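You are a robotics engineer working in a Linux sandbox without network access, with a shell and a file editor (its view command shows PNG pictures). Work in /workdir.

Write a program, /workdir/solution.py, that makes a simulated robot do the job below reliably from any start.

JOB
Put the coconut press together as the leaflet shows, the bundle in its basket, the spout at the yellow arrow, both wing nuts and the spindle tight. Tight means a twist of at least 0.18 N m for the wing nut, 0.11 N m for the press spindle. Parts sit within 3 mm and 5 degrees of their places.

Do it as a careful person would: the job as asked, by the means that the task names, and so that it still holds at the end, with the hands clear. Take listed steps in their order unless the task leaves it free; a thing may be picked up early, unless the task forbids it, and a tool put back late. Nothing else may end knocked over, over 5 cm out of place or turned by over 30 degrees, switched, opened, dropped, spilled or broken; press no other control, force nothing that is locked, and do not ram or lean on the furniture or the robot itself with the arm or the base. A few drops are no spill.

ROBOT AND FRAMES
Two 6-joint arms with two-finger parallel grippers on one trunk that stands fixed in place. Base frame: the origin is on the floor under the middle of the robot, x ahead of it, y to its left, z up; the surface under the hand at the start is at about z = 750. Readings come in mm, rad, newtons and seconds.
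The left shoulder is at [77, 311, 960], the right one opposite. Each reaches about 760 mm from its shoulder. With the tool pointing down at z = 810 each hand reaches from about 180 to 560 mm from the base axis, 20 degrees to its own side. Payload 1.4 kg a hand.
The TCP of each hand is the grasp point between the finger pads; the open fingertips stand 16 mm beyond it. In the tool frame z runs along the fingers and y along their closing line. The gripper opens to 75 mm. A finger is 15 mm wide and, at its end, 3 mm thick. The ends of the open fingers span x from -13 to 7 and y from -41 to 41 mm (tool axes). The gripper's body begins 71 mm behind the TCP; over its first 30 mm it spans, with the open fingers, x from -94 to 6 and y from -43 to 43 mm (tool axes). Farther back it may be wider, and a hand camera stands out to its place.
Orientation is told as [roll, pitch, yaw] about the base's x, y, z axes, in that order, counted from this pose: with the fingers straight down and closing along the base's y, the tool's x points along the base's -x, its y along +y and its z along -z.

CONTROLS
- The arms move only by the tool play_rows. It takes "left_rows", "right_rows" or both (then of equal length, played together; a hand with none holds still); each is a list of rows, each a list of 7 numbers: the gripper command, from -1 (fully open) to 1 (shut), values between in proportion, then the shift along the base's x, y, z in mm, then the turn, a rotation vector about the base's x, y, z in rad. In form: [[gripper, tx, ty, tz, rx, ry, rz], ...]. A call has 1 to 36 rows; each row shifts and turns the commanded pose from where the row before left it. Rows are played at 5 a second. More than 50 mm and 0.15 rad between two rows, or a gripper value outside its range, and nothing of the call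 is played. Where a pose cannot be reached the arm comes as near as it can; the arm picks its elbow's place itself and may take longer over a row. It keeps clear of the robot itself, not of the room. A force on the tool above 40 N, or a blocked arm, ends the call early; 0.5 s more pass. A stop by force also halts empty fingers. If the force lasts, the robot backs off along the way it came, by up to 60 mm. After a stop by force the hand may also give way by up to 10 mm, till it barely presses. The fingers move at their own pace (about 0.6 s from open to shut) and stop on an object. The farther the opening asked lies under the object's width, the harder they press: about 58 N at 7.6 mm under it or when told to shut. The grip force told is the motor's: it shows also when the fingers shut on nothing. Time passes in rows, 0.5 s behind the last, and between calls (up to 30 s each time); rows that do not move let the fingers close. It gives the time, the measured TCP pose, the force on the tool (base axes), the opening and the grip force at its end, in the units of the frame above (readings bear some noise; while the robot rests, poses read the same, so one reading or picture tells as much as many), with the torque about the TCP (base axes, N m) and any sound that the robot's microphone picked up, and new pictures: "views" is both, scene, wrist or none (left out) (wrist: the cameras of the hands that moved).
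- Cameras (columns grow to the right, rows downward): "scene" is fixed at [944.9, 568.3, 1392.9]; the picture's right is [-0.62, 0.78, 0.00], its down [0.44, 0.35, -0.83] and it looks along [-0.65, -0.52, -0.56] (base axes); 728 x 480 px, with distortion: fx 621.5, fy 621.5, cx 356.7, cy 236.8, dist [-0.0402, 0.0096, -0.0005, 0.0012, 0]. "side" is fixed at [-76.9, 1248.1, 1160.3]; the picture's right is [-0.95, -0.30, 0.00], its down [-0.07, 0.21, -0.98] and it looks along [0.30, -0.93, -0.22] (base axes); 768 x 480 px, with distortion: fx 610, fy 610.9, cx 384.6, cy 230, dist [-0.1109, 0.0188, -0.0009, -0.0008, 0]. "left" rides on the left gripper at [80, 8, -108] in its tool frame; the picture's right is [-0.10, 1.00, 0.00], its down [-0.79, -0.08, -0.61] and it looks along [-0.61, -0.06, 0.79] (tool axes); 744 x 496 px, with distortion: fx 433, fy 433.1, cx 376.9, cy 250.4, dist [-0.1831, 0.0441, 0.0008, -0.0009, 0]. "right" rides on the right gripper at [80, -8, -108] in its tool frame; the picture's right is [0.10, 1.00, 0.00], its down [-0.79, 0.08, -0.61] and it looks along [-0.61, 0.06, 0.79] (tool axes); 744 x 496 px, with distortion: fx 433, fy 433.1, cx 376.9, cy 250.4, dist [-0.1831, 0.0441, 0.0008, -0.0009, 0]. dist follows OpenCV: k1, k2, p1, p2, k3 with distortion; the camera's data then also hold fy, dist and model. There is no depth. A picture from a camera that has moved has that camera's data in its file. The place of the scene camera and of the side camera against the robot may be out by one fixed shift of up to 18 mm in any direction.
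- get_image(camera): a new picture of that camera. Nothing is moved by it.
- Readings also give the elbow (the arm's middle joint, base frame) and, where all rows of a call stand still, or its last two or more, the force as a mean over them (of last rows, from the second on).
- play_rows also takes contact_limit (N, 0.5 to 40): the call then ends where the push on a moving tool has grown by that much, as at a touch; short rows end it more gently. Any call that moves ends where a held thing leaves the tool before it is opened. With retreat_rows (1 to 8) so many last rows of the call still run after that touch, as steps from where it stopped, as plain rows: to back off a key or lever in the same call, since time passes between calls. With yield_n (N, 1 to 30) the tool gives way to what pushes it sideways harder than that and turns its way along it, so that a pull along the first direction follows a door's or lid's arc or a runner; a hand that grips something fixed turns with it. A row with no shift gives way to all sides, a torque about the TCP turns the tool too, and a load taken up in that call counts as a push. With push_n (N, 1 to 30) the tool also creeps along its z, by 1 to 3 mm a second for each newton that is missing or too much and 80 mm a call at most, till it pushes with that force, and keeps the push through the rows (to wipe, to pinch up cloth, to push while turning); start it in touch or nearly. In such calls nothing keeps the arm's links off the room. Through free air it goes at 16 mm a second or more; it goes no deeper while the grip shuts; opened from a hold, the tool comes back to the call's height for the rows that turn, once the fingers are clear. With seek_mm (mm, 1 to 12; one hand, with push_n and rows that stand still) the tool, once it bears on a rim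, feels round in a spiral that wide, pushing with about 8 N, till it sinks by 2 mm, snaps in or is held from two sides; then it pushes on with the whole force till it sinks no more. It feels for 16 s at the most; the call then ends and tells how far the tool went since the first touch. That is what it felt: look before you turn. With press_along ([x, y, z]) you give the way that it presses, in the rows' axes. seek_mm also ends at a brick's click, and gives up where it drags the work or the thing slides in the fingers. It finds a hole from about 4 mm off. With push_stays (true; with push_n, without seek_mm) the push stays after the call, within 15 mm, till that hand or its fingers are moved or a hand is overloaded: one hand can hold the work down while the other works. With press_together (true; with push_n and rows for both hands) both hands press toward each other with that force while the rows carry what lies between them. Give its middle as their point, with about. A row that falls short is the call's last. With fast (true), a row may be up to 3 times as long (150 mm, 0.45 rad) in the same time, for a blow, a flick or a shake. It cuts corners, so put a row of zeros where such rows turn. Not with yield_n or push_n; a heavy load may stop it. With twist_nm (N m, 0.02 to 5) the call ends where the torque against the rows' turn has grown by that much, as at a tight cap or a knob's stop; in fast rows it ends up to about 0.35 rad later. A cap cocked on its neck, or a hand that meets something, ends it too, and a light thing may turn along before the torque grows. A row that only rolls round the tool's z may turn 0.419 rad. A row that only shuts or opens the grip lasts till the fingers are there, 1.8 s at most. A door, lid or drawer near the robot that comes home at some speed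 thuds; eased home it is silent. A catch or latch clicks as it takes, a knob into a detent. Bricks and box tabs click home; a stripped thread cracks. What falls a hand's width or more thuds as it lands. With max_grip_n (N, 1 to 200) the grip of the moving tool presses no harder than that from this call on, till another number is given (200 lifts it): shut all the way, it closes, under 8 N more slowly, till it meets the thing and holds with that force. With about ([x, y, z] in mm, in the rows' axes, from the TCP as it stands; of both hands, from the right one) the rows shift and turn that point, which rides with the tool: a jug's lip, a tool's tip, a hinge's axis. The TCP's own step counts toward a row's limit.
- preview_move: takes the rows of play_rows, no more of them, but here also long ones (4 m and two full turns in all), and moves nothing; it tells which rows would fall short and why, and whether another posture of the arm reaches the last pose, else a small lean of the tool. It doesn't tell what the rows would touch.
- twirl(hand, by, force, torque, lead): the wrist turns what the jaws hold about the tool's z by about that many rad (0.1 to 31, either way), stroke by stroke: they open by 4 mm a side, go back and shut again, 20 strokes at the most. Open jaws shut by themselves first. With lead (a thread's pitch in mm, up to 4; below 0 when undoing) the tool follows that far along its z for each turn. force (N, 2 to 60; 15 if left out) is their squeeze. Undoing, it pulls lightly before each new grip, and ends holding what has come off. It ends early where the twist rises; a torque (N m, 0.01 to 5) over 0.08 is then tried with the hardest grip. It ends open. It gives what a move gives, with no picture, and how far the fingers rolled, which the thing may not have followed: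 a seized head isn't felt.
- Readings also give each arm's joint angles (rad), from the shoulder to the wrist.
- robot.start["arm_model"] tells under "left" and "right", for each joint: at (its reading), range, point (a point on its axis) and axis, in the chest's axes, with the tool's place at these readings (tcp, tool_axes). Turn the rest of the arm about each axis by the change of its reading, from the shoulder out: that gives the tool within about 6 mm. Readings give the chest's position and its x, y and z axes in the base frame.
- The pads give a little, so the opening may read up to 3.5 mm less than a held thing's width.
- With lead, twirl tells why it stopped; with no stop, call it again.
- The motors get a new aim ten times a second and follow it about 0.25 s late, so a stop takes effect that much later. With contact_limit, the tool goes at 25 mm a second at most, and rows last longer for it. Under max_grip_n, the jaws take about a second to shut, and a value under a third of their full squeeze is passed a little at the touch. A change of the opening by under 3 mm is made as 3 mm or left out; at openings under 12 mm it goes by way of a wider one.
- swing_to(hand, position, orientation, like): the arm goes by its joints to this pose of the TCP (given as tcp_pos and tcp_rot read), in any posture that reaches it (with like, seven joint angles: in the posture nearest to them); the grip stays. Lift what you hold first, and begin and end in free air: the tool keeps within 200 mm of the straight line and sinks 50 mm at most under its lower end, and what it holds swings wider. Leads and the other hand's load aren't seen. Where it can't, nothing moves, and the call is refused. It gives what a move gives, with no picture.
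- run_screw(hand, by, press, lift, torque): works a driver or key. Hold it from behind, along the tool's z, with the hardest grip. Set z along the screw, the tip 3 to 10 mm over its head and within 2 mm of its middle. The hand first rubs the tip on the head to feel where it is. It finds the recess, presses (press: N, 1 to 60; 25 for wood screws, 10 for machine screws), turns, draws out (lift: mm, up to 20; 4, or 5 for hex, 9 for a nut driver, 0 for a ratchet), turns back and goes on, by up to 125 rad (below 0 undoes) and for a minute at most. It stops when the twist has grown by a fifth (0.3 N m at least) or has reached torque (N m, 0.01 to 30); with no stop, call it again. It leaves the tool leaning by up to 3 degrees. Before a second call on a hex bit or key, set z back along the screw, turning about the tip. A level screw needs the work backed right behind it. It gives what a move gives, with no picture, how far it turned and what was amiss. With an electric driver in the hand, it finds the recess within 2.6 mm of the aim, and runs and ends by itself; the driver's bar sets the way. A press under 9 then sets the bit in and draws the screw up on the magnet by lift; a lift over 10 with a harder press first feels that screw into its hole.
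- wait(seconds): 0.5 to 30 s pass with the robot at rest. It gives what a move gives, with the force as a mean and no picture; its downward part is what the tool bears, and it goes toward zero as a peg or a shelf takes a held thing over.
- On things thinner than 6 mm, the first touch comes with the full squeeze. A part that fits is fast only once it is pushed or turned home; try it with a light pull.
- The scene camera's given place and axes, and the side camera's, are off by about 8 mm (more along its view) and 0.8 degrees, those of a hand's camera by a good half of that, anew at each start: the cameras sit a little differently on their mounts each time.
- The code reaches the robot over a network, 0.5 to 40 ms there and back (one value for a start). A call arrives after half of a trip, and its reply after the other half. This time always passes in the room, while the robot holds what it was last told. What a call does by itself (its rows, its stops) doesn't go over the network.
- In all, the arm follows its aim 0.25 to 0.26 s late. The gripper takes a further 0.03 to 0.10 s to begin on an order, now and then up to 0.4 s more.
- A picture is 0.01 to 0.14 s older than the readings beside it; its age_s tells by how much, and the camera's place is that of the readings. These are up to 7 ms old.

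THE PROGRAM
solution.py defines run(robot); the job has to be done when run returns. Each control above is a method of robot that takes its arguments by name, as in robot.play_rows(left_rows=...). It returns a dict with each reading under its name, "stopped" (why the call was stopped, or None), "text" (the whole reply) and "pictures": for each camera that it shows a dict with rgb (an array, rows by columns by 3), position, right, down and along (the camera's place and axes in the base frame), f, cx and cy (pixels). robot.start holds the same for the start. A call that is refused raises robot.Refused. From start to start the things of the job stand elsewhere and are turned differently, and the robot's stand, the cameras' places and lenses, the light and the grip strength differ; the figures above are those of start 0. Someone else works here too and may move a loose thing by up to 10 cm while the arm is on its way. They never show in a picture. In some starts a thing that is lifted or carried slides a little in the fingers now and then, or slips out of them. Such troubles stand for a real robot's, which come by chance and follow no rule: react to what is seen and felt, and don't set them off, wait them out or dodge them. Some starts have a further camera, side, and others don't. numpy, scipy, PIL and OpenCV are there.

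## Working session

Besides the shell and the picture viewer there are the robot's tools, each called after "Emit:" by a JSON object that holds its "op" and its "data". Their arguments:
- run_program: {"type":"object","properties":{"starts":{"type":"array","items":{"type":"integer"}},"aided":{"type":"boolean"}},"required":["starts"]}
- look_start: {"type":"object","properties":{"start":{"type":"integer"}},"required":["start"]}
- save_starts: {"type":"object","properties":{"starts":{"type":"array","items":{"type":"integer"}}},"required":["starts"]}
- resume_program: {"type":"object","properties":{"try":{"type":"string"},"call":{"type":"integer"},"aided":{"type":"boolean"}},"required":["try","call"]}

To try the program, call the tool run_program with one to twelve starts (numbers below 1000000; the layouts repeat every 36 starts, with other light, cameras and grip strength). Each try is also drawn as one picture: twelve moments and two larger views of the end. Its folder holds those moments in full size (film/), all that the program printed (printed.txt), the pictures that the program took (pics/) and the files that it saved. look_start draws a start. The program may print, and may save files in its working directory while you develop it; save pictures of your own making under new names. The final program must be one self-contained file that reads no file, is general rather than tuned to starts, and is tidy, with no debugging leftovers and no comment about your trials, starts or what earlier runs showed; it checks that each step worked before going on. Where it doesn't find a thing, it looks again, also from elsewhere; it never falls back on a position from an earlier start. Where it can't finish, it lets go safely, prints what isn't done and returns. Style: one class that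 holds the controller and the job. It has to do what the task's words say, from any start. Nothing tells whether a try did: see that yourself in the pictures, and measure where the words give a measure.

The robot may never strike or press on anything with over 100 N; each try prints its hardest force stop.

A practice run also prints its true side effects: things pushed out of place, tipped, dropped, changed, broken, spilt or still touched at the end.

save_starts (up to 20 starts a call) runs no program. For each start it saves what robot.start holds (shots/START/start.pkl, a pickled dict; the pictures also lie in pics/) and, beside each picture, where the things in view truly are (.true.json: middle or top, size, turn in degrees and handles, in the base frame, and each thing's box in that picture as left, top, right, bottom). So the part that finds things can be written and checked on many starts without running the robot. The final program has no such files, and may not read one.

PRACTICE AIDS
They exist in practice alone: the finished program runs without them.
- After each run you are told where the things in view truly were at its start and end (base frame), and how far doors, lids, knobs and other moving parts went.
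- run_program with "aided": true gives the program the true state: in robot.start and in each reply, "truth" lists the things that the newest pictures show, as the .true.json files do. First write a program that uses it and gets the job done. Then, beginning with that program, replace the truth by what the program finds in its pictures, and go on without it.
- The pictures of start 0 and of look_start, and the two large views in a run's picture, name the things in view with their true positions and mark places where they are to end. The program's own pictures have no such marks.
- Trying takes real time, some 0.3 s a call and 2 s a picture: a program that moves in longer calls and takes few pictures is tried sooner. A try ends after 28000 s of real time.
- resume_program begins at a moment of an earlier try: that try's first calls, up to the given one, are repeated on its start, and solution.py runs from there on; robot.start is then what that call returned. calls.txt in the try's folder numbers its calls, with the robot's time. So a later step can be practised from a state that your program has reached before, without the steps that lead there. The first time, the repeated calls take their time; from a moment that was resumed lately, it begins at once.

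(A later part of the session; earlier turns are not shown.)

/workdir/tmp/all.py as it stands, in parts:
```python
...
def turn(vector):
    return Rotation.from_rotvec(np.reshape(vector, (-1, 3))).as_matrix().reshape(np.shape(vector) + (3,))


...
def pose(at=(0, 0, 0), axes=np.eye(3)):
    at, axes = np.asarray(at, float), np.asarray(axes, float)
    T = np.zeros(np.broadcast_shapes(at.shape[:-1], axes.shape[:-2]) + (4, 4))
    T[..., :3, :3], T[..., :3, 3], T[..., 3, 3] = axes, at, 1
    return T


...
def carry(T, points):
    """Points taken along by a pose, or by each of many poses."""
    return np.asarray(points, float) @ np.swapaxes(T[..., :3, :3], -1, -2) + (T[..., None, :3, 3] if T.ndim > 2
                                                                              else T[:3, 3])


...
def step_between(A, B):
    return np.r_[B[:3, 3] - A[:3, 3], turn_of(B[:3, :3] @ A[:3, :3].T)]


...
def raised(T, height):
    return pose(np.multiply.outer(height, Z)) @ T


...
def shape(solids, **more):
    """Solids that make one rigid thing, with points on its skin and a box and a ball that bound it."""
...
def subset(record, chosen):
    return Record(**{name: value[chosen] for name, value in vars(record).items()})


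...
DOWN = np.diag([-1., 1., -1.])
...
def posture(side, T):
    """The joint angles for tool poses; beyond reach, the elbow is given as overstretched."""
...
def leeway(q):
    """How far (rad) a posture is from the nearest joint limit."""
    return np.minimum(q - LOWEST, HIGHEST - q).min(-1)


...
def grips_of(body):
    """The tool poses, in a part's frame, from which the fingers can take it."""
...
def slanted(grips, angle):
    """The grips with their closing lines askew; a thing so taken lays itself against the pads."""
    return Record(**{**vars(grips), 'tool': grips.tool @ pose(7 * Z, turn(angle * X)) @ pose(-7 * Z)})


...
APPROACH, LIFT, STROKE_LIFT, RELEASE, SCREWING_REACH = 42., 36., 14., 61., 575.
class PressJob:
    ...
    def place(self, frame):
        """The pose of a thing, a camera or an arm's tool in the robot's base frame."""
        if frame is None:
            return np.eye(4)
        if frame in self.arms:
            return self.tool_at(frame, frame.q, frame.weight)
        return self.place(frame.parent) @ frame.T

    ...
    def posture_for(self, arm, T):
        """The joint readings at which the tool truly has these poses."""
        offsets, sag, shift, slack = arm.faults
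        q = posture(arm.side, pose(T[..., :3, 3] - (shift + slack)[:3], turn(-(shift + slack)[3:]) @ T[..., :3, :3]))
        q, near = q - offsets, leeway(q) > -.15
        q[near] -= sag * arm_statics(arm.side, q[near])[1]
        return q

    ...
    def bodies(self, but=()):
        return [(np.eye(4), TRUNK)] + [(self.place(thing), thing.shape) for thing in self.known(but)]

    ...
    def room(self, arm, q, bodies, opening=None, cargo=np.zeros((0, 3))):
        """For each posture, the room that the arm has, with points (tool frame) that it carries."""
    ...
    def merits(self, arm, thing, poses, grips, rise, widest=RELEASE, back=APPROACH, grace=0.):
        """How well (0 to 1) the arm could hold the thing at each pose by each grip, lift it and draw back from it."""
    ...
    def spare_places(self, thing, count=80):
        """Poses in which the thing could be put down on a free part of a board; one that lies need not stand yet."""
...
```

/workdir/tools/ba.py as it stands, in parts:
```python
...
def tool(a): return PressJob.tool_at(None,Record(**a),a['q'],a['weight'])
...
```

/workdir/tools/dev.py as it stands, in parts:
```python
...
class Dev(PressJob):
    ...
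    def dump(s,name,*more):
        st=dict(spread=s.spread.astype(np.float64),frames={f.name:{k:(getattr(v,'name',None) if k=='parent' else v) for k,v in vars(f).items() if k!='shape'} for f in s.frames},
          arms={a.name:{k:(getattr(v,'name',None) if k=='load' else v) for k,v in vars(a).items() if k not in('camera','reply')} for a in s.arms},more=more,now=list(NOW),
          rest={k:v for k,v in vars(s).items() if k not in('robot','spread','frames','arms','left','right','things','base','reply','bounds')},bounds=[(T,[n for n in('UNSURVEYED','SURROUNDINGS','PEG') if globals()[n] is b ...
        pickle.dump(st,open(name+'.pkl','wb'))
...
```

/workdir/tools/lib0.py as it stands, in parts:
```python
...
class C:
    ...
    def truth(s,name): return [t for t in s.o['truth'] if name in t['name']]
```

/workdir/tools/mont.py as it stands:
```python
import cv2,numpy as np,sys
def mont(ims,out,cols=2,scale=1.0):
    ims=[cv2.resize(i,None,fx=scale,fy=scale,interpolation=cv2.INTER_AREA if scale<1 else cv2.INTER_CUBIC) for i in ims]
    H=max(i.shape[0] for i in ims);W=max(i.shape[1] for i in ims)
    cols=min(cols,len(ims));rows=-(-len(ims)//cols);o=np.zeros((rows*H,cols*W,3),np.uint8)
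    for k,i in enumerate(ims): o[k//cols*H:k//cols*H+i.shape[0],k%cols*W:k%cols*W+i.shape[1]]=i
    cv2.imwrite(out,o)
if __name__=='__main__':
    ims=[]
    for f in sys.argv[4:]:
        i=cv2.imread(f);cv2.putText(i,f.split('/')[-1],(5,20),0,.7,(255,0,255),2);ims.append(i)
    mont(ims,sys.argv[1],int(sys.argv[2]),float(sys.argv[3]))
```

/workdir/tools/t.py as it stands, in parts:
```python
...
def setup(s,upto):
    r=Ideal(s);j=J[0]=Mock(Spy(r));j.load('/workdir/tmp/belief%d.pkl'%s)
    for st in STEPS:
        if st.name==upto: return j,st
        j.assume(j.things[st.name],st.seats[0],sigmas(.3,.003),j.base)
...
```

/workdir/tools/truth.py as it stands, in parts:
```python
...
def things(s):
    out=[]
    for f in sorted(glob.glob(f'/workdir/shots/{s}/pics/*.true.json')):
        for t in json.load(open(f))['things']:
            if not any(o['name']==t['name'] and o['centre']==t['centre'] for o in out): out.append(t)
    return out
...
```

```bash
cd /workdir/tools; cat mock.py t.py t2.py ed.py dev.py full.py; cat lg si sc
```

```text
from replay import *
class Ideal:
    class Refused(Exception): pass
    def __init__(s,k): s.start=truth.start(k%36);s.T={h:told_tool(s.start,h) for h in('left','right')};s.o={h:75 for h in s.T};s.t=0;s.width=0
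    def play_rows(s,fast=False,**k):
        for h in s.T:
            for r in k.get(h+'_rows',[]):
                r=np.array(r);assert norm(r[1:4])<=50*(1+2*fast) and norm(r[4:])<=.15*(1+2*fast),r
                s.T[h]=nudged(s.T[h],r[1:]);s.o[h]=(1-r[0])*37.5 or s.width;s.t+=.2
        s.t+=.5;o=dict(t=s.t,text='',stopped=None)
        for h,T in s.T.items(): o.update({h+'_tcp_pos':T[:3,3],h+'_tcp_rot':Rotation.from_matrix(T[:3,:3]@DOWN).as_euler('xyz'),h+'_grip_width':s.o[h],h+'_ft_force':[0,0,0],h+'_wrist_torque':[0,0,.5]})
        return o
class Mock(Dev):
    def picture(s,arm): s.robot.r.t+=.3;s.pics+=1;return Record(arm=arm)
    def track(s,*a,**k): return True
    def find_heading(s,*a): pass
    def survey(s): pass
    def dump(s,*a): pass
    def take(s,arm,t,g): s.robot.r.width=g.width;return super().take(arm,t,g)
    def regrip(s,arm,t,g): s.robot.r.width=g.width;s.strokes[-1]+=1;return super().regrip(arm,t,g)
    def do_step(s,st): s.step=st;s.strokes+=[0]*(st.torque>0);super().do_step(st)
    def plan_grip(s,t,*a):
        p=super().plan_grip(t,*a);s.notes+=' %s:%s%.2f%s'%(t.name.split()[-1][:3],p.arm.name[0],p.merit,'' if p.stopover is None else '>');return p
    def let_go(s,arm,parent=None):
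        t=arm.load;super().let_go(arm,parent)
        if parent is s.base: t.T[2,3]=s.step.seats[0][2,3]
        elif t is not s.base: t.T[2,3]+=3
    def drive(s,arm,*a,**k):
        r=super().drive(arm,*a,**k)
        return 'torque' if 'twist_nm' in k and s.things[s.step.name].T[2,3]<s.step.tight else r
import env;env.FRICTION*=0.01
if __name__=='__main__':
  for s in map(int,sys.argv[1:]):
    r=Ideal(s);j=J[0]=Mock(Spy(r));j.load('/workdir/tmp/belief%d.pkl'%s);j.notes='';j.strokes=[];j.pics=0;say('START',s);t0=time.time()
    for a in j.arms: r.T[a.name]=a.told;a.aim=a.q.copy();a.grip=75.
    j.read(r.play_rows())
    try: j.run()
    except Exception: print(traceback.format_exc()[-700:])
    print(s,'t%.0f cpu%.0f pics%d'%(r.t,time.time()-t0,j.pics),j.notes,j.strokes,flush=True)
from mock import *
def setup(s,upto):
    r=Ideal(s);j=J[0]=Mock(Spy(r));j.load('/workdir/tmp/belief%d.pkl'%s)
    for st in STEPS:
        if st.name==upto: return j,st
        j.assume(j.things[st.name],st.seats[0],sigmas(.3,.003),j.base)
if __name__=='__main__':
  for s in (7,21,10,0):
    j,st=setup(s,'bundle');t=j.things['bundle'];g=grips_of(BUNDLE);goals=j.place(j.base)@st.seats
    if s==7:
        print(len(g.tool))
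        for T,w in zip(g.tool,g.worth):
            if T[2,2]<-.7 and T[1,1]>0:
                m,r=hand_balls(63);m2,r2=hand_balls(60);print(T[:3,3].round(1),T[:3,2],w,'%.1f %.1f'%(clearance(j.bodies([t]),carry(goals[3]@T,m),r),clearance(j.bodies([t]),carry(goals[3]@T,m2),r2)))
    for arm in j.arms:
        m=j.merits(arm,t,goals,g,88);h=j.merits(arm,t,j.place(t)[None],g,LIFT,75)[0];k=m.max(0)>0
        print(s,arm.name,np.flatnonzero(k),m.max(0)[k],h[k],'lean %.0f'%(57*lean_of(t.T)),t.T[:3,3].round())
from t import *
g=grips_of(PAN);print(len(g.tool),sorted({(round(float(w),2),round(float(T[2,2]),2),round(float(T[2,0]),2)) for T,w in zip(g.tool,g.worth)}))
for s,step,name in ((1,'first nut','first nut'),(32,'beam','beam')):
    j,st=setup(s,step);t=j.things[name];T=j.place(t)
    print(s,T[:3,3].round(),'z',T[:3,2],'x',T[:3,0],'low %.1f'%carry(T,t.shape.skin)[:,2].min(),'bounds',j.bounds[0][0][:3,3].round())
    arm=j.right
    for sl in (0,.15,-.15,.3,-.3,.45,-.45,.6,-.6):
        g=slanted(grips_of(t.shape),sl)
        tools=T@g.tool;Q=[j.posture_for(arm,x) for x in (tools,tools@pose(-APPROACH*Z),raised(tools,LIFT))];k=np.flatnonzero((leeway(Q[0])>0)&(leeway(Q[1])>0))
        if len(k)==0: continue
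        r=np.array([[j.room(arm,q[[i]],j.bodies([t]),g.opening[i])[0] for q in Q] for i in k])
        for i in np.argsort(-r.min(1))[:1]: print('  ',sl,len(k),'room',r[i],'w',g.width[k[i]],'z',tools[k[i]][:3,2],'x',tools[k[i]][:3,0],'lee',np.array([leeway(a[k[i]]) for a in Q]))
def ed(f,*pairs):
    p='/workdir/'+(f if '/' in f else 'src/'+f+'.py');s=open(p).read()
    for a,b in zip(pairs[::2],pairs[1::2]):
        assert s.count(a)==1,(f,s.count(a),a[:80])
        s=s.replace(a,b)
    open(p,'w').write(s)
import pickle,time,traceback,os
np.set_printoptions(precision=2,suppress=True,linewidth=220)
LOG=open(os.environ.get('LOGF','log.txt'),'w');NOW=[0,0]
def say(*a): print('%4d %6.1f'%tuple(NOW),*a,file=LOG,flush=True)
class Spy:
    def __init__(s,r):
        s.r=r;s.start=dict(r.start);s.Refused=r.Refused;s.truth={};s.note(r.start)
        if len(s.start.get('pictures',{}))<3: s.start['pictures']=pickle.load(open('/workdir/shots/0/start.pkl','rb'))['pictures']
    def note(s,o):
        s.o=o;NOW[1]=o.get('t',NOW[1])
        for n in {t['name'] for t in o.get('truth',[])}: s.truth[n]=[t for t in o['truth'] if t['name']==n]
    def __getattr__(s,n):
        def f(**k):
            o=getattr(s.r,n)(**k);NOW[0]+=1;s.note(o)
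            x=[l for l in o['text'].split('\n') if not l.startswith(('t:','left_','right_','chest','left joints','right joints'))]
            x=[l for l in x if not l.startswith('stops so far')]
            if x and n!='get_image': say('TEXT',n,' | '.join(x)[:700])
            return o
        return f
_fit=fit_shape;LAST=[None]
def fit_shape(*a,**k):
    LAST[0]=_fit(*a,**k);return LAST[0]
def fmt(st): return '[%s]'%' '.join('%.1f'%x for x in st*[1,1,1,57.3,57.3,57.3])
class Dev(PressJob):
    def picture(s,arm):
        v=super().picture(arm);v.n=v.picture['n']=NOW[0];v.im=np.ascontiguousarray(s.robot.o['pictures'][arm.name]['rgb'][...,::-1]).copy();v.pic=s.robot.o['pictures'][arm.name]
        cv2.imwrite('v%04d.jpg'%v.n,v.im);s.dump('s%04d'%v.n,dict(v.pic,rgb=cv2.imencode('.png',v.im)[1]),arm.name);return v
    def dump(s,name,*more):
        st=dict(spread=s.spread.astype(np.float64),frames={f.name:{k:(getattr(v,'name',None) if k=='parent' else v) for k,v in vars(f).items() if k!='shape'} for f in s.frames},
          arms={a.name:{k:(getattr(v,'name',None) if k=='load' else v) for k,v in vars(a).items() if k not in('camera','reply')} for a in s.arms},more=more,now=list(NOW),
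          rest={k:v for k,v in vars(s).items() if k not in('robot','spread','frames','arms','left','right','things','base','reply','bounds')},bounds=[(T,[n for n in('UNSURVEYED','SURROUNDINGS','PEG') if globals()[n] is b][0]) for T,b in s.bounds])
        pickle.dump(st,open(name+'.pkl','wb'))
    def load(s,path):
        st=pickle.load(open(path,'rb'));s.spread=st['spread'];by={f.name:f for f in [*s.frames,*s.arms]};by[None]=None;vars(s).update(st['rest']);s.bounds=[(T,globals()[n]) for T,n in st['bounds']]
        for n,d in [*st['frames'].items(),*st['arms'].items()]: vars(by[n]).update({k:by[v] if k in('parent','load') else v for k,v in d.items()})
        NOW[:]=st['now'];return st['more']
    def track(s,v,t,new=False):
        T=s.place(t);t0=time.process_time();LAST[0]=None;r=super().track(v,t,new);f=LAST[0]
        if f is not None:
            say('  NEW' if new else ' see',v.arm.name[0],t.name,r,'m%.2f w%.0f t%.2f'%(f.match,f.edges.weight.sum(),f.telltale),fmt(step_between(T,f.T)),'->',s.place(t)[:3,3].round(1),'y%.1f l%.1f'%(57.3*yaw_of(s.place(t)),57.3*lean_of(s.place(t))))
            if not hasattr(v,'im'): v.n=v.picture['n'];v.im=cv2.imread('v%04d.jpg'%v.n)
            for p,n,m,w in zip(f.edges.pixels,f.edges.normals,f.edges.rates@f.step,f.votes): cv2.circle(v.im,tuple(((p+m*n)*16).astype(int)),10,(255*(1-w),255*w*bool(r),255*(1-w*bool(r))),-1,cv2.LINE_AA,4)
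            cv2.imwrite('v%04d.jpg'%v.n,v.im)
        return r
    def travel(s,arm,goal,*a,**k):
        t0=time.process_time();r=super().travel(arm,goal,*a,**k);say('travel',arm.name[0],s.place(arm)[:3,3].round(),r or '','err',fmt(step_between(tool_pose(arm.side,goal),arm.told)),'cpu%.1f'%(time.process_time()-t0));return r
    def miss(s,arm,target):
        say('  miss',fmt(step_between(target,s.place(arm))),((arm.aim-arm.q)*1e3).round());return super().miss(arm,target)
def run(robot):
    j=J[0]=Dev(Spy(robot))
    try: main(j)
    except Exception: say(traceback.format_exc());print(traceback.format_exc()[-600:])
    say('cpu',time.process_time())
def spy(name,show=lambda s,r,*a:r):
    f=getattr(Dev,name)
    def g(s,*a,**k):
        t0=time.process_time();r=f(s,*a,**k);say(name,*[x.name for x in a if hasattr(x,'name')],'=>',show(s,r,*a),'cpu%.1f'%(time.process_time()-t0));return r
    setattr(Dev,name,g)
J=[None]
def wr(arm): return 'F%s M%s o%.1f'%(np.array(J[0].reply[arm.name+'_ft_force']),np.array(J[0].reply[arm.name+'_wrist_torque']),arm.opening)
def rel(s,t): return fmt(step_between(np.eye(4),inverse(s.place(s.base))@s.place(t))*[1,1,1,0,0,0])[:-13]+'] y%.1f l%.1f'%(57.3*yaw_of(inverse(s.place(s.base))@s.place(t)),57.3*lean_of(s.place(t)))
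spy('plan_grip',lambda s,r,t,*a:'%s m%.2f tcp%s z%s x%s stop%s'%(r.arm.name,r.merit,r.grip.tool[:3,3].round(),(s.place(t)@r.grip.tool)[:3,2],(s.place(t)@r.grip.tool)[:3,0],None if r.stopover is None else r.stopover[:3,3].round()))
spy('take',lambda s,r,arm,t,g:(r,wr(arm),r and fmt(step_between(inverse(g.tool),t.T))))
spy('check_load',lambda s,r,arm:'lean %.1f o%.1f'%(57.3*lean_of(s.place(arm.load)),arm.opening))
spy('lower',lambda s,r,arm,by,*a:'%.1f %s rel%s'%(by,wr(arm),rel(s,arm.load)))
spy('shake',lambda s,r,arm,*a:'jiggle %s rel%s'%(wr(arm),rel(s,arm.load)));spy('hover',lambda s,r,arm,*a:rel(s,arm.load))
spy('set_in',lambda s,r,arm,seat,st:('HELD' if arm.load else 'released',rel(s,s.things[st.name])))
spy('regrip',lambda s,r,arm,t,g:'%s yaw %.0f lean %.0f o%.1f %s %s'%(r,57.3*yaw_of(g.tool),57.3*np.arccos(-g.tool[2,2]),arm.opening,fmt(step_between(s.upright(t)@g.tool,s.place(arm))),rel(s,t)))
spy('stroke',lambda s,r,arm,t,a,*m:'%s %.0f %s'%(r,57.3*a,wr(arm)))
spy('torque_on',lambda s,r,arm,t:'%.2f o%.1f'%(r,arm.opening))
spy('tighten');spy('screw');spy('lose',lambda s,r,t:[(x['centre'],x['tilt']) for n,L in s.robot.truth.items() if t.name.split()[-1] in n for x in L]);spy('put_down');spy('survey',lambda s,r:[t.name for t in s.things.values() if t.credit<=0])
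spy('scan',lambda s,r,arm:len(r))
_do=Dev.do_step
def do_step(s,st):
    say('=====',st.name);s.dump('cp_'+st.name.replace(' ','_'))
    try: _do(s,st)
    finally: tell(s)
def tell(s):
    T=s.robot.truth
    if 'press base' in T:
        b=T['press base'][0];B=inverse(pose([*b['centre'][:2],750])@about_z(np.radians(b['yaw'])));o=''
        for n,L in T.items():
            for t in L:
                p=carry(B,t.get('centre',[0,0,0]))
                if norm(p[:2])<110 and n!='press base': o+=' %s%s y%.0f t%.0f'%(n.split()[-1],p.round().astype(int),np.degrees(wrapped(np.radians(t['yaw']-b['yaw']))),t['tilt'])
        say('TRUTH',b['centre'],b['yaw'],' '.join(o.split()))
Dev.do_step=do_step
def main(j): j.run()
#!/bin/bash
# lg RUN [from] [to]
grep -v " see " /workdir/runs/$1*/log.txt | grep -v "  miss" | awk -v a=${2:-0} -v b=${3:-99999} '($1+0>=a && $1+0<=b) || $1!~/^[0-9]+$/' | cut -c1-${W:-190}
#!/usr/bin/env python3
# compact list of set_in attempts: si RUNPREFIX part
import sys,re,glob
for d in sorted(glob.glob('/workdir/runs/'+sys.argv[1]+'*')):
    cur=''
    for l in open(d+'/log.txt'):
        m=re.search(r'\[(\S+) (\S+) (\S+?)[ \]].*y(\S+) l([\d.]+)',l.split('rel[')[-1].join(['[','']) if 'rel[' in l else l)
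        if ' hover ' in l: cur+=' H(%s %s)'%m.groups()[:2]
        elif ' lower ' in l or ' jiggle ' in l: cur+=' %s%s,%s,%s/%.0fN'%('J'*('jiggle' in l),*m.groups()[:3],float(re.search(r'F\[(.*?)\]',l)[1].split()[2]))
        elif ' set_in ' in l:
            if re.search(sys.argv[2],l): print(d.split('start')[1],'HELD' if 'HELD' in l else 'ok  ',cur,'' if 'HELD' in l else '=> %s %s %s l%s'%(*m.groups()[:3],m[5]))
            cur=''
#!/usr/bin/env python3
import sys,re,glob
for d in sorted(glob.glob('/workdir/runs/'+sys.argv[1]+'*')):
    g=[0,0];tq=[];ang=[];z='';ft=0;last=''
    for l in open(d+'/log.txt'):
        if ' regrip ' in l: g['=> True' in l]+=1;z=re.findall(r'\[(.*?)\]',l)[1].split()[2];last=' '.join(l.split('=>')[1].split()[1:6]);tq=[];h=l.split()[3][0]
        elif 'torque_on' in l: tq.append(l.split('=>')[1].split()[0][1:])
        elif ' stroke ' in l: ang.append(int(l.split('=>')[1].split()[1]))
        elif ' tighten ' in l and 'False' in l: ft+=1
        elif ' screw ' in l:
            print(d.split('start')[1],l.split()[3][:3],h,l.split('=>')[1].split()[0][0],'ok%d no%d ft%d'%(g[1],g[0],ft),'ang%d'%(sum(ang)/max(1,len(ang))),'z',z,last,' '.join(tq[-7:]));g=[0,0];ang=[];ft=0
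```

```bash
cd /workdir/tools; cat > t2.py <<'EOF'
from t import *
for s,step,name in ((32,'beam','beam'),(1,'first nut','first nut')):
    j,st=setup(s,step);t=j.things[name];T=j.place(t)
    print(s,T[:3,3].round(),'z',T[:3,2],'x',T[:3,0],'low %.1f'%carry(T,t.shape.skin)[:,2].min(),'bounds',j.bounds[0][0][:3,3].round())
    arm=j.right;g0=grips_of(t.shape)
    print('places',len(j.spare_places(t)))
    for sl in (0,.15,-.15,.3,-.3,.45,-.45,.6,-.6):
        g=slanted(g0,sl)
        m=j.merits(arm,t,T[None],g,LIFT,75,grace=2.5)[0];k=np.flatnonzero(m>0)
        print('  ',sl,len(k),m[k][:8],g.width[k][:8])
        if len(k): print('     goal',j.merits(arm,t,j.place(j.base)@st.seats,subset(g0,k),50).max(0)[:8],'spare',j.merits(arm,t,j.spare_places(t),subset(g0,k),LIFT).max(0)[:8], [(T@g.tool[i])[:3,2] for i in k[:3]])
EOF
WD=w0 python3 t2.py 2>&1 | head -60
```

```text
32 [ 633. -312.  758.] z [0.22 0.01 0.98] x [-0.14  0.99  0.02] low 753.0 bounds [475.  36. 750.]
places 80
   0 0 [] []
   0.15 0 [] []
   -0.15 0 [] []
   0.3 0 [] []
   -0.3 0 [] []
   0.45 14 [0.3  0.75 0.66 0.64 0.16 0.56 0.82 0.73] [32 32 32 32 32 32 32 32]
     goal [0. 0. 0. 0. 0. 0. 0. 0.] spare [0.99 1.   0.72 0.   0.81 0.99 1.   0.22] [array([ 0.2 ,  0.24, -0.95]), array([ 0.23,  0.05, -0.97]), array([ 0.26, -0.14, -0.96])]
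   -0.45 14 [0.34 0.64 0.69 0.01 0.05 0.13 0.59 0.7 ] [32 32 32 32 32 32 32 32]
     goal [0. 0. 0. 0. 0. 0. 0. 0.] spare [0.99 0.77 0.47 0.   0.   1.   0.99 0.66] [array([ 0.26, -0.14, -0.96]), array([ 0.29, -0.31, -0.9 ]), array([ 0.34, -0.47, -0.81])]
   0.6 18 [0.49 0.24 0.07 0.01 0.09 0.   0.03 0.02] [32 32 32 32 32 32 32 32]
     goal [0.79 0.   0.   0.   0.   0.   0.   0.79] spare [0. 0. 0. 0. 0. 0. 0. 0.] [array([ 0.34,  0.68, -0.65]), array([ 0.33,  0.55, -0.76]), array([ 0.34,  0.4 , -0.85])]
   -0.6 17 [0.17 0.09 0.15 0.04 0.05 0.17 0.2  0.13] [32 32 32 32 32 32 32 32]
     goal [0. 0. 0. 0. 0. 0. 0. 0.] spare [0. 0. 0. 0. 0. 0. 0. 0.] [array([ 0.34,  0.4 , -0.85]), array([ 0.35,  0.24, -0.91]), array([ 0.37,  0.07, -0.93])]
1 [ 181. -369.  760.] z [ 0.   -0.02  1.  ] x [-0.62 -0.79 -0.02] low 759.6 bounds [331.  -8. 750.]
places 80
   0 0 [] []
   0.15 0 [] []
   -0.15 0 [] []
   0.3 0 [] []
   -0.3 0 [] []
   0.45 0 [] []
   -0.45 0 [] []
   0.6 0 [] []
   -0.6 0 [] []
```

```bash
cd /workdir/tools; WD=w0 python3 mock.py 32 2>&1 | tail -5; cat env.py replay.py | head -40; ls ../tmp/w0 | head -3; grep -v " see \| miss" ../tmp/w0/log.txt | tail -22 | cut -c1-200
```

```text
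Stopped because no hand can take the beam.
Not done: beam, first nut, second nut, spindle.
32 t288 cpu20 pics92  bas:l0.90 pan:l0.23> pan:l0.54 bas:l0.98 bun:l0.36 pla:l0.90 tub:r0.63 tub:r0.89 []
import os;os.environ["OMP_NUM_THREADS"]=os.environ["OPENBLAS_NUM_THREADS"]="1"
import glob,pickle,sys,time
_s=''.join(open(f).read() for f in sorted(glob.glob('/workdir/src/[a-z]_*.py')));open('/workdir/tmp/all.py','w').write(_s);exec(compile(_s,'/workdir/tmp/all.py','exec'))
np.set_printoptions(precision=2,suppress=True,linewidth=200)
from mont import mont
import truth
def bgr(v): return np.ascontiguousarray(np.clip(v.rgb,0,255).astype(np.uint8)[...,::-1])
def draw(img,e,votes=None,k=1):
    for i,p in enumerate(e.pixels):
        v=1 if votes is None else votes[i]
        cv2.circle(img,tuple((((p+.5)*k-.5)*16).astype(int)),12,(255*(1-v),255*v,255*(1-v)),-1,cv2.LINE_AA,4)
    return img
from env import *
import os
D='/workdir/tmp/'+os.environ.get('WD','w0');os.makedirs(D,exist_ok=True);os.chdir(D);import env;exec(open('/workdir/tools/dev.py').read(),vars(env));from env import *
KEY={'press base':'base','spouted drip pan':'pan','punched press basket':'basket','grated coconut bundle':'bundle','pressing plate':'plate','spacer tube':'tube','cross beam':'beam','wing nut':'nut','press spindle':'spindle','coconut press parts board':'board'}
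def reply_of(st):
    o={}
    for n,a in st['arms'].items():
        o[n+'_tcp_pos']=a['told'][:3,3];o[n+'_tcp_rot']=Rotation.from_matrix(a['told'][:3,:3]@DOWN).as_euler('xyz');o[n+'_grip_width']=a['opening']
    return o
class Fake:
    Refused=Exception
    def __init__(s,k): s.start=truth.start(k%36)
    def get_image(s,camera): s.o={'pictures':{camera:s.pic}};return s.o
def frames(d,j):
    for f in sorted(glob.glob(d+'/s0*.pkl')):
        st=pickle.load(open(f,'rb'));pic,h=st['more'];pic=dict(pic,rgb=cv2.imdecode(pic['rgb'],1)[...,::-1])
        j.read(reply_of(st));j.robot.pic=pic;yield int(f[-8:-4]),getattr(j,h)
def nearest(s,name,T,body):
    L=[t for t in truth.things(s%36) if KEY.get(t['name'])==name.split()[-1]]
    if not L: return 999,0
    t=min(L,key=lambda t:norm((carry(T,body.middle)-t['centre'])[:2]))
    dy=np.degrees(wrapped((yaw_of(T)-np.radians(t['yaw']+90*('board' in name)))*body.ways))/max(1,body.ways)
    return norm((carry(T,body.middle)-t['centre'])[:2]),dy
log.txt
v0001.jpg
v0002.jpg
 131  258.6 check_load right => lean 0.3 o19.6 cpu0.0
 132  261.8 TEXT play_rows 
 132  261.8 travel l [ 316.  173. 1017.]  err [-0.0 -0.0 0.0 -0.0 -0.0 -0.0] cpu0.1
 133  263.9 TEXT play_rows 
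 134  265.4 TEXT play_rows 
 135  266.9 TEXT play_rows 
 135  266.9 hover right => [-85.1 0.1 165.5 -] y150.0 l0.1 cpu0.0
 136  269.4 TEXT play_rows 
 136  269.4 lower right => 16.0 F[0 0 0] M[0.  0.  0.5] o19.6 rel[-85.2 0.0 149.5 -] y150.0 l0.1 cpu0.0
 137  272.7 TEXT play_rows 
 137  272.7 lower right => 139.0 F[0 0 0] M[0.  0.  0.5] o19.6 rel[-85.4 -0.2 10.4 -] y150.0 l0.0 cpu0.0
 138  274.2 TEXT play_rows 
 139  274.9 TEXT play_rows 
 140  276.6 TEXT play_rows 
 140  276.6 set_in right second tube => ('released', '[-85.4 -0.2 14.5 -] y150.0 l0.0') cpu0.1
 140  276.6 ===== beam
 141  280.1 TEXT play_rows 
 141  280.1 travel l [ 302.  417. 1046.]  err [0.0 0.0 -0.0 0.0 0.0 0.0] cpu0.1
 142  284.6 TEXT play_rows 
 142  284.6 travel r [ 579. -335.  903.]  err [0.0 -0.0 -0.0 0.0 0.0 -0.0] cpu0.1
 143  287.6 TEXT play_rows 
 143  287.6 travel r [ 299. -419. 1047.]  err [-0.0 -0.0 0.0 -0.0 0.0 0.0] cpu0.1
```

```bash
cd /workdir/tools; grep -n "=====" ../runs/026_start1/log.txt | tail -2; grep -v " see \| miss" ../runs/026_start1/log.txt | sed -n '/===== first nut/,$p' | cut -c1-260 | head -50
```

```text
556: 255  429.0 ===== beam
694: 310  504.4 ===== first nut
 310  504.4 ===== first nut
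 311  508.8 travel l [ 303.  415. 1044.]  err [-2.0 0.5 -1.3 0.1 -0.1 0.1] cpu0.1
 312  513.3 travel r [ 209. -363.  839.]  err [-1.4 0.5 1.1 0.3 0.2 0.2] cpu0.1
 313  513.3 plan_grip first nut => right m0.10 tcp[-1.  0. 12.] z[-0.34 -0.44 -0.83] x[-0.51 -0.65  0.56] stopNone cpu2.0
 314  519.4 TEXT play_rows right hand out of reach, approached as far as the arm can: row 16 (row 16: the arm would meet the robot's body; short by 12.0 mm and 0.052 rad)
 314  519.4 travel r [ 209. -346.  817.] a row fell short err [12.2 2.4 9.8 0.8 -2.2 -4.4] cpu0.1
 314  519.4 take right first nut => (False, 'F[0.4 0.3 0.3] M[ 0.04  0.02 -0.03] o39.9', False) cpu0.1
 315  522.1 travel r [ 214. -341.  831.]  err [-0.4 0.4 -2.0 0.1 0.6 0.4] cpu0.1
 316  522.1 plan_grip first nut => right m0.14 tcp[-6. -0. 18.] z[-0.23 -0.3  -0.92] x[-0.57 -0.73  0.38] stopNone cpu0.2
 317  525.5 TEXT play_rows right hand out of reach, approached as far as the arm can: row 12 (row 12: the arm would meet the robot's body; short by 5.0 mm and 0.035 rad)
 317  525.5 travel r [ 204. -347.  832.] a row fell short err [8.3 2.6 14.0 -2.7 -0.6 -6.1] cpu0.1
 317  525.5 take right first nut => (False, 'F[ 1.9  0.  -0.4] M[-0.03  0.03  0.04] o39.9', False) cpu0.1
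 318  528.0 travel r [ 207. -367.  838.]  err [-2.0 2.2 -0.1 0.4 -0.2 0.4] cpu0.1
 319  528.0 plan_grip first nut => right m0.12 tcp[-6. -0. 18.] z[-0.26 -0.34 -0.9 ] x[-0.56 -0.71  0.43] stopNone cpu0.2
 320  532.0 TEXT play_rows right hand out of reach, approached as far as the arm can: row 15 (row 15: the arm would meet the robot's body; short by 5.0 mm and 0.017 rad)
 320  532.0 travel r [ 208. -346.  820.] a row fell short err [12.0 1.8 4.9 1.5 -1.0 -1.5] cpu0.1
 320  532.0 take right first nut => (False, 'F[1.  0.4 0.7] M[ 0.02  0.06 -0.03] o39.9', False) cpu0.1
 321  535.7 travel r [ 208. -391.  844.]  err [-1.8 -0.3 -0.2 0.4 0.7 1.0] cpu0.1
 322  535.7 plan_grip first nut => right m0.09 tcp[-6. -0. 18.] z[-0.25 -0.33 -0.91] x[-0.56 -0.72  0.42] stopNone cpu2.0
 323  541.3 TEXT play_rows right hand out of reach, approached as far as the arm can: row 14 (row 14: the arm would meet the robot's body; short by 4.0 mm and 0.035 rad)
 323  541.3 travel r [ 203. -351.  823.] a row fell short err [7.6 -2.5 8.1 0.4 0.4 -6.7] cpu0.1
 323  541.3 take right first nut => (False, 'F[ 2.  -0.9  0.8] M[ 0.03  0.01 -0.07] o39.9', False) cpu0.1
 324  544.3 travel r [ 219. -353.  841.]  err [-1.1 -1.1 1.7 -0.2 0.2 0.8] cpu0.1
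 325  544.3 plan_grip first nut => right m0.14 tcp[-1.  0. 12.] z[-0.35 -0.45 -0.82] x[-0.51 -0.64  0.57] stopNone cpu0.2
 326  547.2 TEXT play_rows right hand out of reach, approached as far as the arm can: row 10 (row 10: the arm would meet the robot's body; short by 7.0 mm and 0.017 rad)
 326  547.2 travel r [ 207. -346.  818.] a row fell short err [10.5 2.4 11.7 0.7 -1.1 -1.8] cpu0.1
 326  547.2 take right first nut => (False, 'F[1.5 0.1 1.1] M[-0.04  0.01  0.01] o39.9', False) cpu0.1
 327  550.0 travel r [ 203. -366.  835.]  err [-1.4 -1.1 -2.0 -0.4 0.8 0.8] cpu0.1
 328  550.0 plan_grip first nut => right m0.16 tcp[-6. -0. 18.] z[-0.26 -0.34 -0.9 ] x[-0.55 -0.71  0.43] stopNone cpu0.2
 329  552.5 TEXT play_rows right hand out of reach, approached as far as the arm can: row 7 (row 7: the arm would meet the robot's body; short by 4.0 mm and 0.035 rad)
 329  552.5 travel r [ 203. -354.  829.] a row fell short err [7.5 -5.0 14.1 0.9 -0.9 -10.9] cpu0.1
 329  552.5 take right first nut => (False, 'F[ 1.5 -0.4  1. ] M[ 0.03  0.04 -0.01] o39.9', False) cpu0.1
 330  555.2 travel r [ 200. -367.  836.]  err [-3.4 1.4 -2.4 0.0 0.7 1.0] cpu0.1
 331  555.2 plan_grip first nut => right m0.18 tcp[-6. -0. 18.] z[-0.26 -0.36 -0.9 ] x[-0.55 -0.71  0.44] stopNone cpu0.2
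 332  559.0 TEXT play_rows right hand out of reach, approached as far as the arm can: row 14 (row 14: the arm would meet the robot's body; short by 10.0 mm and 0.035 rad)
 332  559.0 travel r [ 206. -347.  823.] a row fell short err [9.5 0.8 8.9 0.5 -0.6 -2.7] cpu0.1
 332  559.0 take right first nut => (False, 'F[1.4 0.  0.8] M[ 0.01  0.02 -0.03] o39.9', False) cpu0.1
 333  562.3 travel r [ 216. -369.  839.]  err [-1.1 -0.2 -0.7 -0.1 0.3 0.5] cpu0.1
 334  562.3 plan_grip first nut => right m0.15 tcp[-1.  0. 12.] z[-0.35 -0.44 -0.83] x[-0.51 -0.65  0.56] stopNone cpu0.2
 335  566.1 TEXT play_rows right hand out of reach, approached as far as the arm can: row 14 (row 14: the arm would meet the robot's body; short by 9.0 mm and 0.052 rad)
 335  566.1 travel r [ 207. -348.  813.] a row fell short err [10.6 -0.1 5.9 -0.0 -1.0 -3.6] cpu0.1
 335  566.1 take right first nut => (False, 'F[2.1 0.  0.2] M[ 0.07  0.06 -0.02] o39.9', False) cpu0.1
 336  567.8 travel r [ 216. -342.  825.]  err [0.3 0.0 -2.0 -0.2 -0.0 0.7] cpu0.1
 337  567.8 plan_grip first nut => right m0.18 tcp[-1.  0. 12.] z[-0.35 -0.45 -0.82] x[-0.51 -0.64  0.57] stopNone cpu0.2
 338  569.4 TEXT play_rows right hand out of reach, approached as far as the arm can: row 3 (row 3: the arm would meet the robot's body; short by 7.0 mm and 0.052 rad)
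 338  569.4 travel r [ 205. -345.  815.] a row fell short err [7.8 2.4 8.5 0.2 2.8 -5.5] cpu0.1
 338  569.4 take right first nut => (False, 'F[ 2.5  0.5 -1. ] M[-0.01  0.05 -0.05] o39.9', False) cpu0.1
 339  571.5 travel r [ 213. -354.  846.]  err [0.4 -0.2 0.4 -0.1 -0.6 0.5] cpu0.1
 340  571.5 plan_grip first nut => right m0.14 tcp[-1.  0. 12.] z[-0.35 -0.45 -0.82] x[-0.51 -0.64  0.57] stopNone cpu0.2
 341  574.7 TEXT play_rows right hand out of reach, approached as far as the arm can: row 11 (row 11: the arm would meet the robot's body; short by 7.0 mm and 0.017 rad)
```

```bash
cd /workdir/tools; cat > t2.py <<'EOF'
from t import *
for s,step,name in ((1,'first nut','first nut'),):
    j,st=setup(s,step);t=j.things[name];T=j.place(t)
    arm=j.right
    for sl in (0,.15,-.15,.3,-.3,.45,-.45):
        g=slanted(grips_of(t.shape),sl)
        tools=T@g.tool;Q=[j.posture_for(arm,x) for x in (tools,tools@pose(-APPROACH*Z),raised(tools,LIFT))];k=np.flatnonzero((leeway(Q[0])>0)&(leeway(Q[1])>0))
        if len(k)==0: continue
        r=np.array([[j.room(arm,q[[i]],j.bodies([t]),g.opening[i])[0] for q in Q] for i in k])
        for i in np.argsort(-r[:,:2].min(1))[:3]: print('  ',sl,len(k),'room',r[i],'w',g.width[k[i]],'z',tools[k[i]][:3,2],'x',tools[k[i]][:3,0],'lee',np.array([leeway(a[k[i]]) for a in Q]),Q[0][k[i]])
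for s in range(36):
    for t in truth.things(s):
        if t['name'] in KEY and t['centre'][0]<235 and 'board' not in t['name']: print(s,t['name'],t['centre'],t['yaw'],t['tilt'])
EOF
WD=w0 python3 t2.py 2>&1 | head -60
```

```text
   0 61 room [ -3.68   8.06 -11.84] w 49.5 z [-0.47  0.38 -0.8 ] x [-0.64  0.48  0.6 ] lee [0.54 0.37 0.42] [-0.6   0.72  2.12  0.96  1.5   0.06]
   0 61 room [-5.45  9.08 -6.49] w 20.0 z [-0.36 -0.44 -0.82] x [-0.5  -0.65  0.57] lee [0.52 0.61 0.52] [ 0.19  0.56  2.48  0.61  1.93 -0.61]
   0 61 room [ -7.12   2.69 -11.15] w 49.5 z [-0.32  0.27 -0.91] x [-0.72  0.55  0.42] lee [0.7  0.54 0.58] [-0.6   0.51  2.3   0.77  1.51  0.07]
   0.15 62 room [-1.88 13.72 -9.84] w 49.5 z [-0.55  0.26 -0.79] x [-0.64  0.48  0.6 ] lee [0.53 0.36 0.41] [-0.51  0.73  2.11  0.97  1.6   0.13]
   0.15 62 room [ -4.49   8.16 -15.41] w 49.5 z [-0.55  0.26 -0.79] x [-0.64  0.48  0.6 ] lee [0.56 0.39 0.44] [-0.51  0.73  2.14  0.94  1.6   0.14]
   0.15 62 room [-5.23  7.58 -9.97] w 49.5 z [-0.41  0.15 -0.9 ] x [-0.72  0.55  0.42] lee [0.71 0.53 0.57] [-0.49  0.52  2.29  0.79  1.62  0.16]
   -0.15 53 room [-1.51 10.19 -5.53] w 20.0 z [-0.37 -0.2  -0.91] x [-0.56 -0.73  0.39] lee [0.49 0.58 0.51] [ 0.    0.42  2.51  0.61  1.76 -0.82]
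   -0.15 53 room [ -3.58   6.52 -10.45] w 20.0 z [-0.48 -0.35 -0.81] x [-0.5  -0.65  0.57] lee [0.59 0.62 0.59] [ 0.08  0.62  2.41  0.68  1.87 -0.68]
   -0.15 53 room [-5.09  6.41 -9.32] w 20.0 z [-0.37 -0.2  -0.91] x [-0.56 -0.73  0.39] lee [0.47 0.56 0.49] [-0.02  0.44  2.53  0.57  1.77 -0.84]
   0.3 56 room [-3.04 19.4  -7.28] w 49.5 z [-0.63  0.13 -0.77] x [-0.64  0.48  0.6 ] lee [0.51 0.34 0.39] [-0.42  0.75  2.09  0.99  1.69  0.21]
   0.3 56 room [-4.21 12.58 -8.29] w 49.5 z [-0.49  0.03 -0.87] x [-0.72  0.55  0.42] lee [0.68 0.5  0.54] [-0.4   0.56  2.27  0.82  1.72  0.26]
   0.3 56 room [ -6.35   7.82 -13.07] w 49.5 z [-0.49  0.03 -0.87] x [-0.72  0.55  0.42] lee [0.71 0.53 0.57] [-0.39  0.56  2.29  0.79  1.72  0.26]
   -0.3 52 room [-1.92 15.06 -5.19] w 20.0 z [-0.48 -0.1  -0.87] x [-0.56 -0.73  0.39] lee [0.6  0.57 0.62] [-0.07  0.51  2.4   0.73  1.69 -0.87]
   -0.3 52 room [-2.42 10.24 -5.06] w 20.0 z [-0.36  0.05 -0.93] x [-0.6  -0.78  0.19] lee [0.51 0.61 0.54] [-0.2   0.36  2.49  0.66  1.58 -1.05]
   -0.3 52 room [-3.24 11.3  -8.96] w 20.0 z [-0.48 -0.1  -0.87] x [-0.56 -0.73  0.39] lee [0.58 0.61 0.6 ] [-0.09  0.53  2.42  0.7   1.7  -0.89]
   0.45 63 room [-4.19 17.59 -6.14] w 49.5 z [-0.56 -0.1  -0.82] x [-0.72  0.55  0.42] lee [0.64 0.46 0.51] [-0.3   0.61  2.23  0.86  1.82  0.35]
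   0.45 63 room [-4.96  9.82 -7.89] w 49.5 z [-0.42 -0.21 -0.88] x [-0.77  0.6   0.22] lee [0.6  0.6  0.63] [-0.26  0.43  2.4   0.7   1.87  0.43]
   0.45 63 room [ -5.68  12.83 -10.92] w 49.5 z [-0.56 -0.1  -0.82] x [-0.72  0.55  0.42] lee [0.67 0.49 0.54] [-0.29  0.62  2.26  0.83  1.81  0.36]
   -0.45 59 room [-2.82 19.95 -4.38] w 20.0 z [-0.57 -0.   -0.82] x [-0.56 -0.73  0.39] lee [0.65 0.46 0.51] [-0.14  0.62  2.29  0.85  1.64 -0.91]
   -0.45 59 room [-2.97  9.48 -5.29] w 20.0 z [-0.35  0.29 -0.89] x [-0.62 -0.79 -0.02] lee [0.57 0.53 0.56] [-0.38  0.4   2.43  0.77  1.41 -1.31]
   -0.45 59 room [-3.08 16.22 -8.13] w 20.0 z [-0.57 -0.   -0.82] x [-0.56 -0.73  0.39] lee [0.68 0.49 0.54] [-0.16  0.63  2.3   0.82  1.65 -0.93]
0 grated coconut bundle [225.0, 395.0, 784.0] -132.0 0
1 cross beam [230.0, -457.0, 770.0] -172.0 0
1 wing nut [183.0, -366.0, 770.0] 52.0 0
4 grated coconut bundle [221.0, 305.0, 784.0] 164.0 0
12 grated coconut bundle [234.0, 367.0, 784.0] -89.0 0
12 wing nut [206.0, -351.0, 770.0] -122.0 0
12 wing nut [232.0, -506.0, 766.0] 76.0 36
13 punched press basket [222.0, 237.0, 793.0] -164.0 6
13 grated coconut bundle [234.0, 434.0, 784.0] -171.0 0
16 cross beam [120.0, -608.0, 767.0] -42.0 16
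16 wing nut [202.0, -505.0, 770.0] -84.0 0
16 press spindle [202.0, -578.0, 799.0] -43.0 0
25 grated coconut bundle [231.0, 362.0, 782.0] -94.0 19
26 grated coconut bundle [233.0, 447.0, 784.0] 174.0 0
26 wing nut [201.0, -245.0, 759.0] 102.0 127
27 grated coconut bundle [204.0, 461.0, 781.0] 178.0 14
27 wing nut [230.0, -340.0, 770.0] -79.0 0
30 grated coconut bundle [226.0, 338.0, 784.0] -5.0 0
```

```bash
cd /workdir/tools; cat build.py; cat > e12.py <<'EOF'
import re
def main(j):
    arm=j.right;out=[];rng=np.random.default_rng(0);R=j.robot.r
    n=0
    while n<160:
        y=rng.uniform(-520,-150);z=rng.choice([775,785,800,830])
        axes=turn(np.r_[rng.normal(size=2)*.3+[0,.45],0])@turn(rng.uniform(-1.8,1.8)*Z)@DOWN
        Ts=pose([[x,y,z] for x in np.linspace(270,168,35)],axes)
        q=posture(-1,Ts)
        if leeway(q).min()<.05: continue
        n+=1
        rows=[[0,*step_between(A,B).tolist()] for A,B in zip([arm.told,*Ts],Ts)]
        o=R.preview_move(right_rows=rows)
        if n<3: print(o['text'][:900],[k for k in o])
        out.append((Ts,o['text']))
    pickle.dump(out,open('prev.pkl','wb'))
EOF
python3 build.py dev e12
```

```text
import glob,sys
s=''.join(open(f).read() for f in sorted(glob.glob('/workdir/src/[a-z]_*.py')))
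for f in sys.argv[1:]: s+='\n'+open('/workdir/tools/'+f+'.py').read()
open('/workdir/solution.py','w').write(s);compile(s,'solution.py','exec');print(s.count('\n'),'lines')
1898 lines
```

Emit:
{"op": "run_program", "data": {"starts": [1], "aided": true}}

```text
start 1: the program ran to its end; ended at 5 s after 160 calls; force stops 0; side effects: none; picture: runs/027_start1/film.png
truly, at the start (base frame, mm): press base middle [356.0, -33.0, 830.0], turned -84.0 degrees; spouted drip pan middle [407.0, 287.0, 770.0], turned -151.0 degrees; punched press basket middle [273.0, 178.0, 795.0], turned -81.0 degrees; grated coconut bundle middle [243.0, 351.0, 784.0], turned -161.0 degrees; pressing plate middle [339.0, 399.0, 783.0], turned -81.0 degrees; spacer tube middle [417.0, -246.0, 815.0], turned -92.0 degrees; spacer tube middle [415.0, -306.0, 815.0], turned -92.0 degrees; cross beam middle [230.0, -457.0, 770.0], turned -172.0 degrees; wing nut middle [293.0, -266.0, 770.0], turned 88.0 degrees; wing nut middle [183.0, -366.0, 770.0], turned 52.0 degrees; press spindle middle [484.0, -303.0, 766.0], turned -68.0 degrees; coconut press parts board middle [324.0, -328.0, 769.0], turned -92.0 degrees; coconut press parts board middle [336.0, 315.0, 754.0], turned -81.0 degrees; coconut press leaflet middle [650.0, 17.0, 883.0], turned -92.0 degrees
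truly, at the end (base frame, mm): press base middle [356.0, -33.0, 830.0], turned -84.0 degrees; spouted drip pan middle [407.0, 287.0, 770.0], turned -151.0 degrees; punched press basket middle [273.0, 178.0, 795.0], turned -81.0 degrees; grated coconut bundle middle [243.0, 351.0, 784.0], turned -161.0 degrees; pressing plate middle [339.0, 399.0, 783.0], turned -81.0 degrees; spacer tube middle [417.0, -246.0, 815.0], turned -92.0 degrees; spacer tube middle [415.0, -306.0, 815.0], turned -92.0 degrees; cross beam middle [230.0, -457.0, 770.0], turned -172.0 degrees; wing nut middle [293.0, -266.0, 770.0], turned 88.0 degrees; wing nut middle [183.0, -366.0, 770.0], turned 52.0 degrees; press spindle middle [484.0, -303.0, 766.0], turned -68.0 degrees; coconut press parts board middle [324.0, -328.0, 769.0], turned -92.0 degrees; coconut press parts board middle [336.0, 315.0, 754.0], turned -81.0 degrees; coconut press leaflet middle [650.0, 17.0, 883.0], turned -92.0 degrees
right hand would fall short: row 24, 25, 26, 27, 28, 29, 30, 31, 32, 33, 34, 35 (row 24: the arm would meet the robot's body; short by 5.0 mm and 0.0 rad; no clear posture reaches the last pose from here) ['stopped', 'text', 'right hand would fall short', 'truth', 'pictures']
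right hand would fall short: row 33, 34, 35 (row 33: the arm would meet the robot's body; short by 5.0 mm and 0.0 rad; no clear posture reaches the last pose from here; it does with the tool turned by [0.279, -0.227, -0.384] rad about the base axes) ['stopped', 'text', 'right hand would fall short', 'truth', 'pictures']
```

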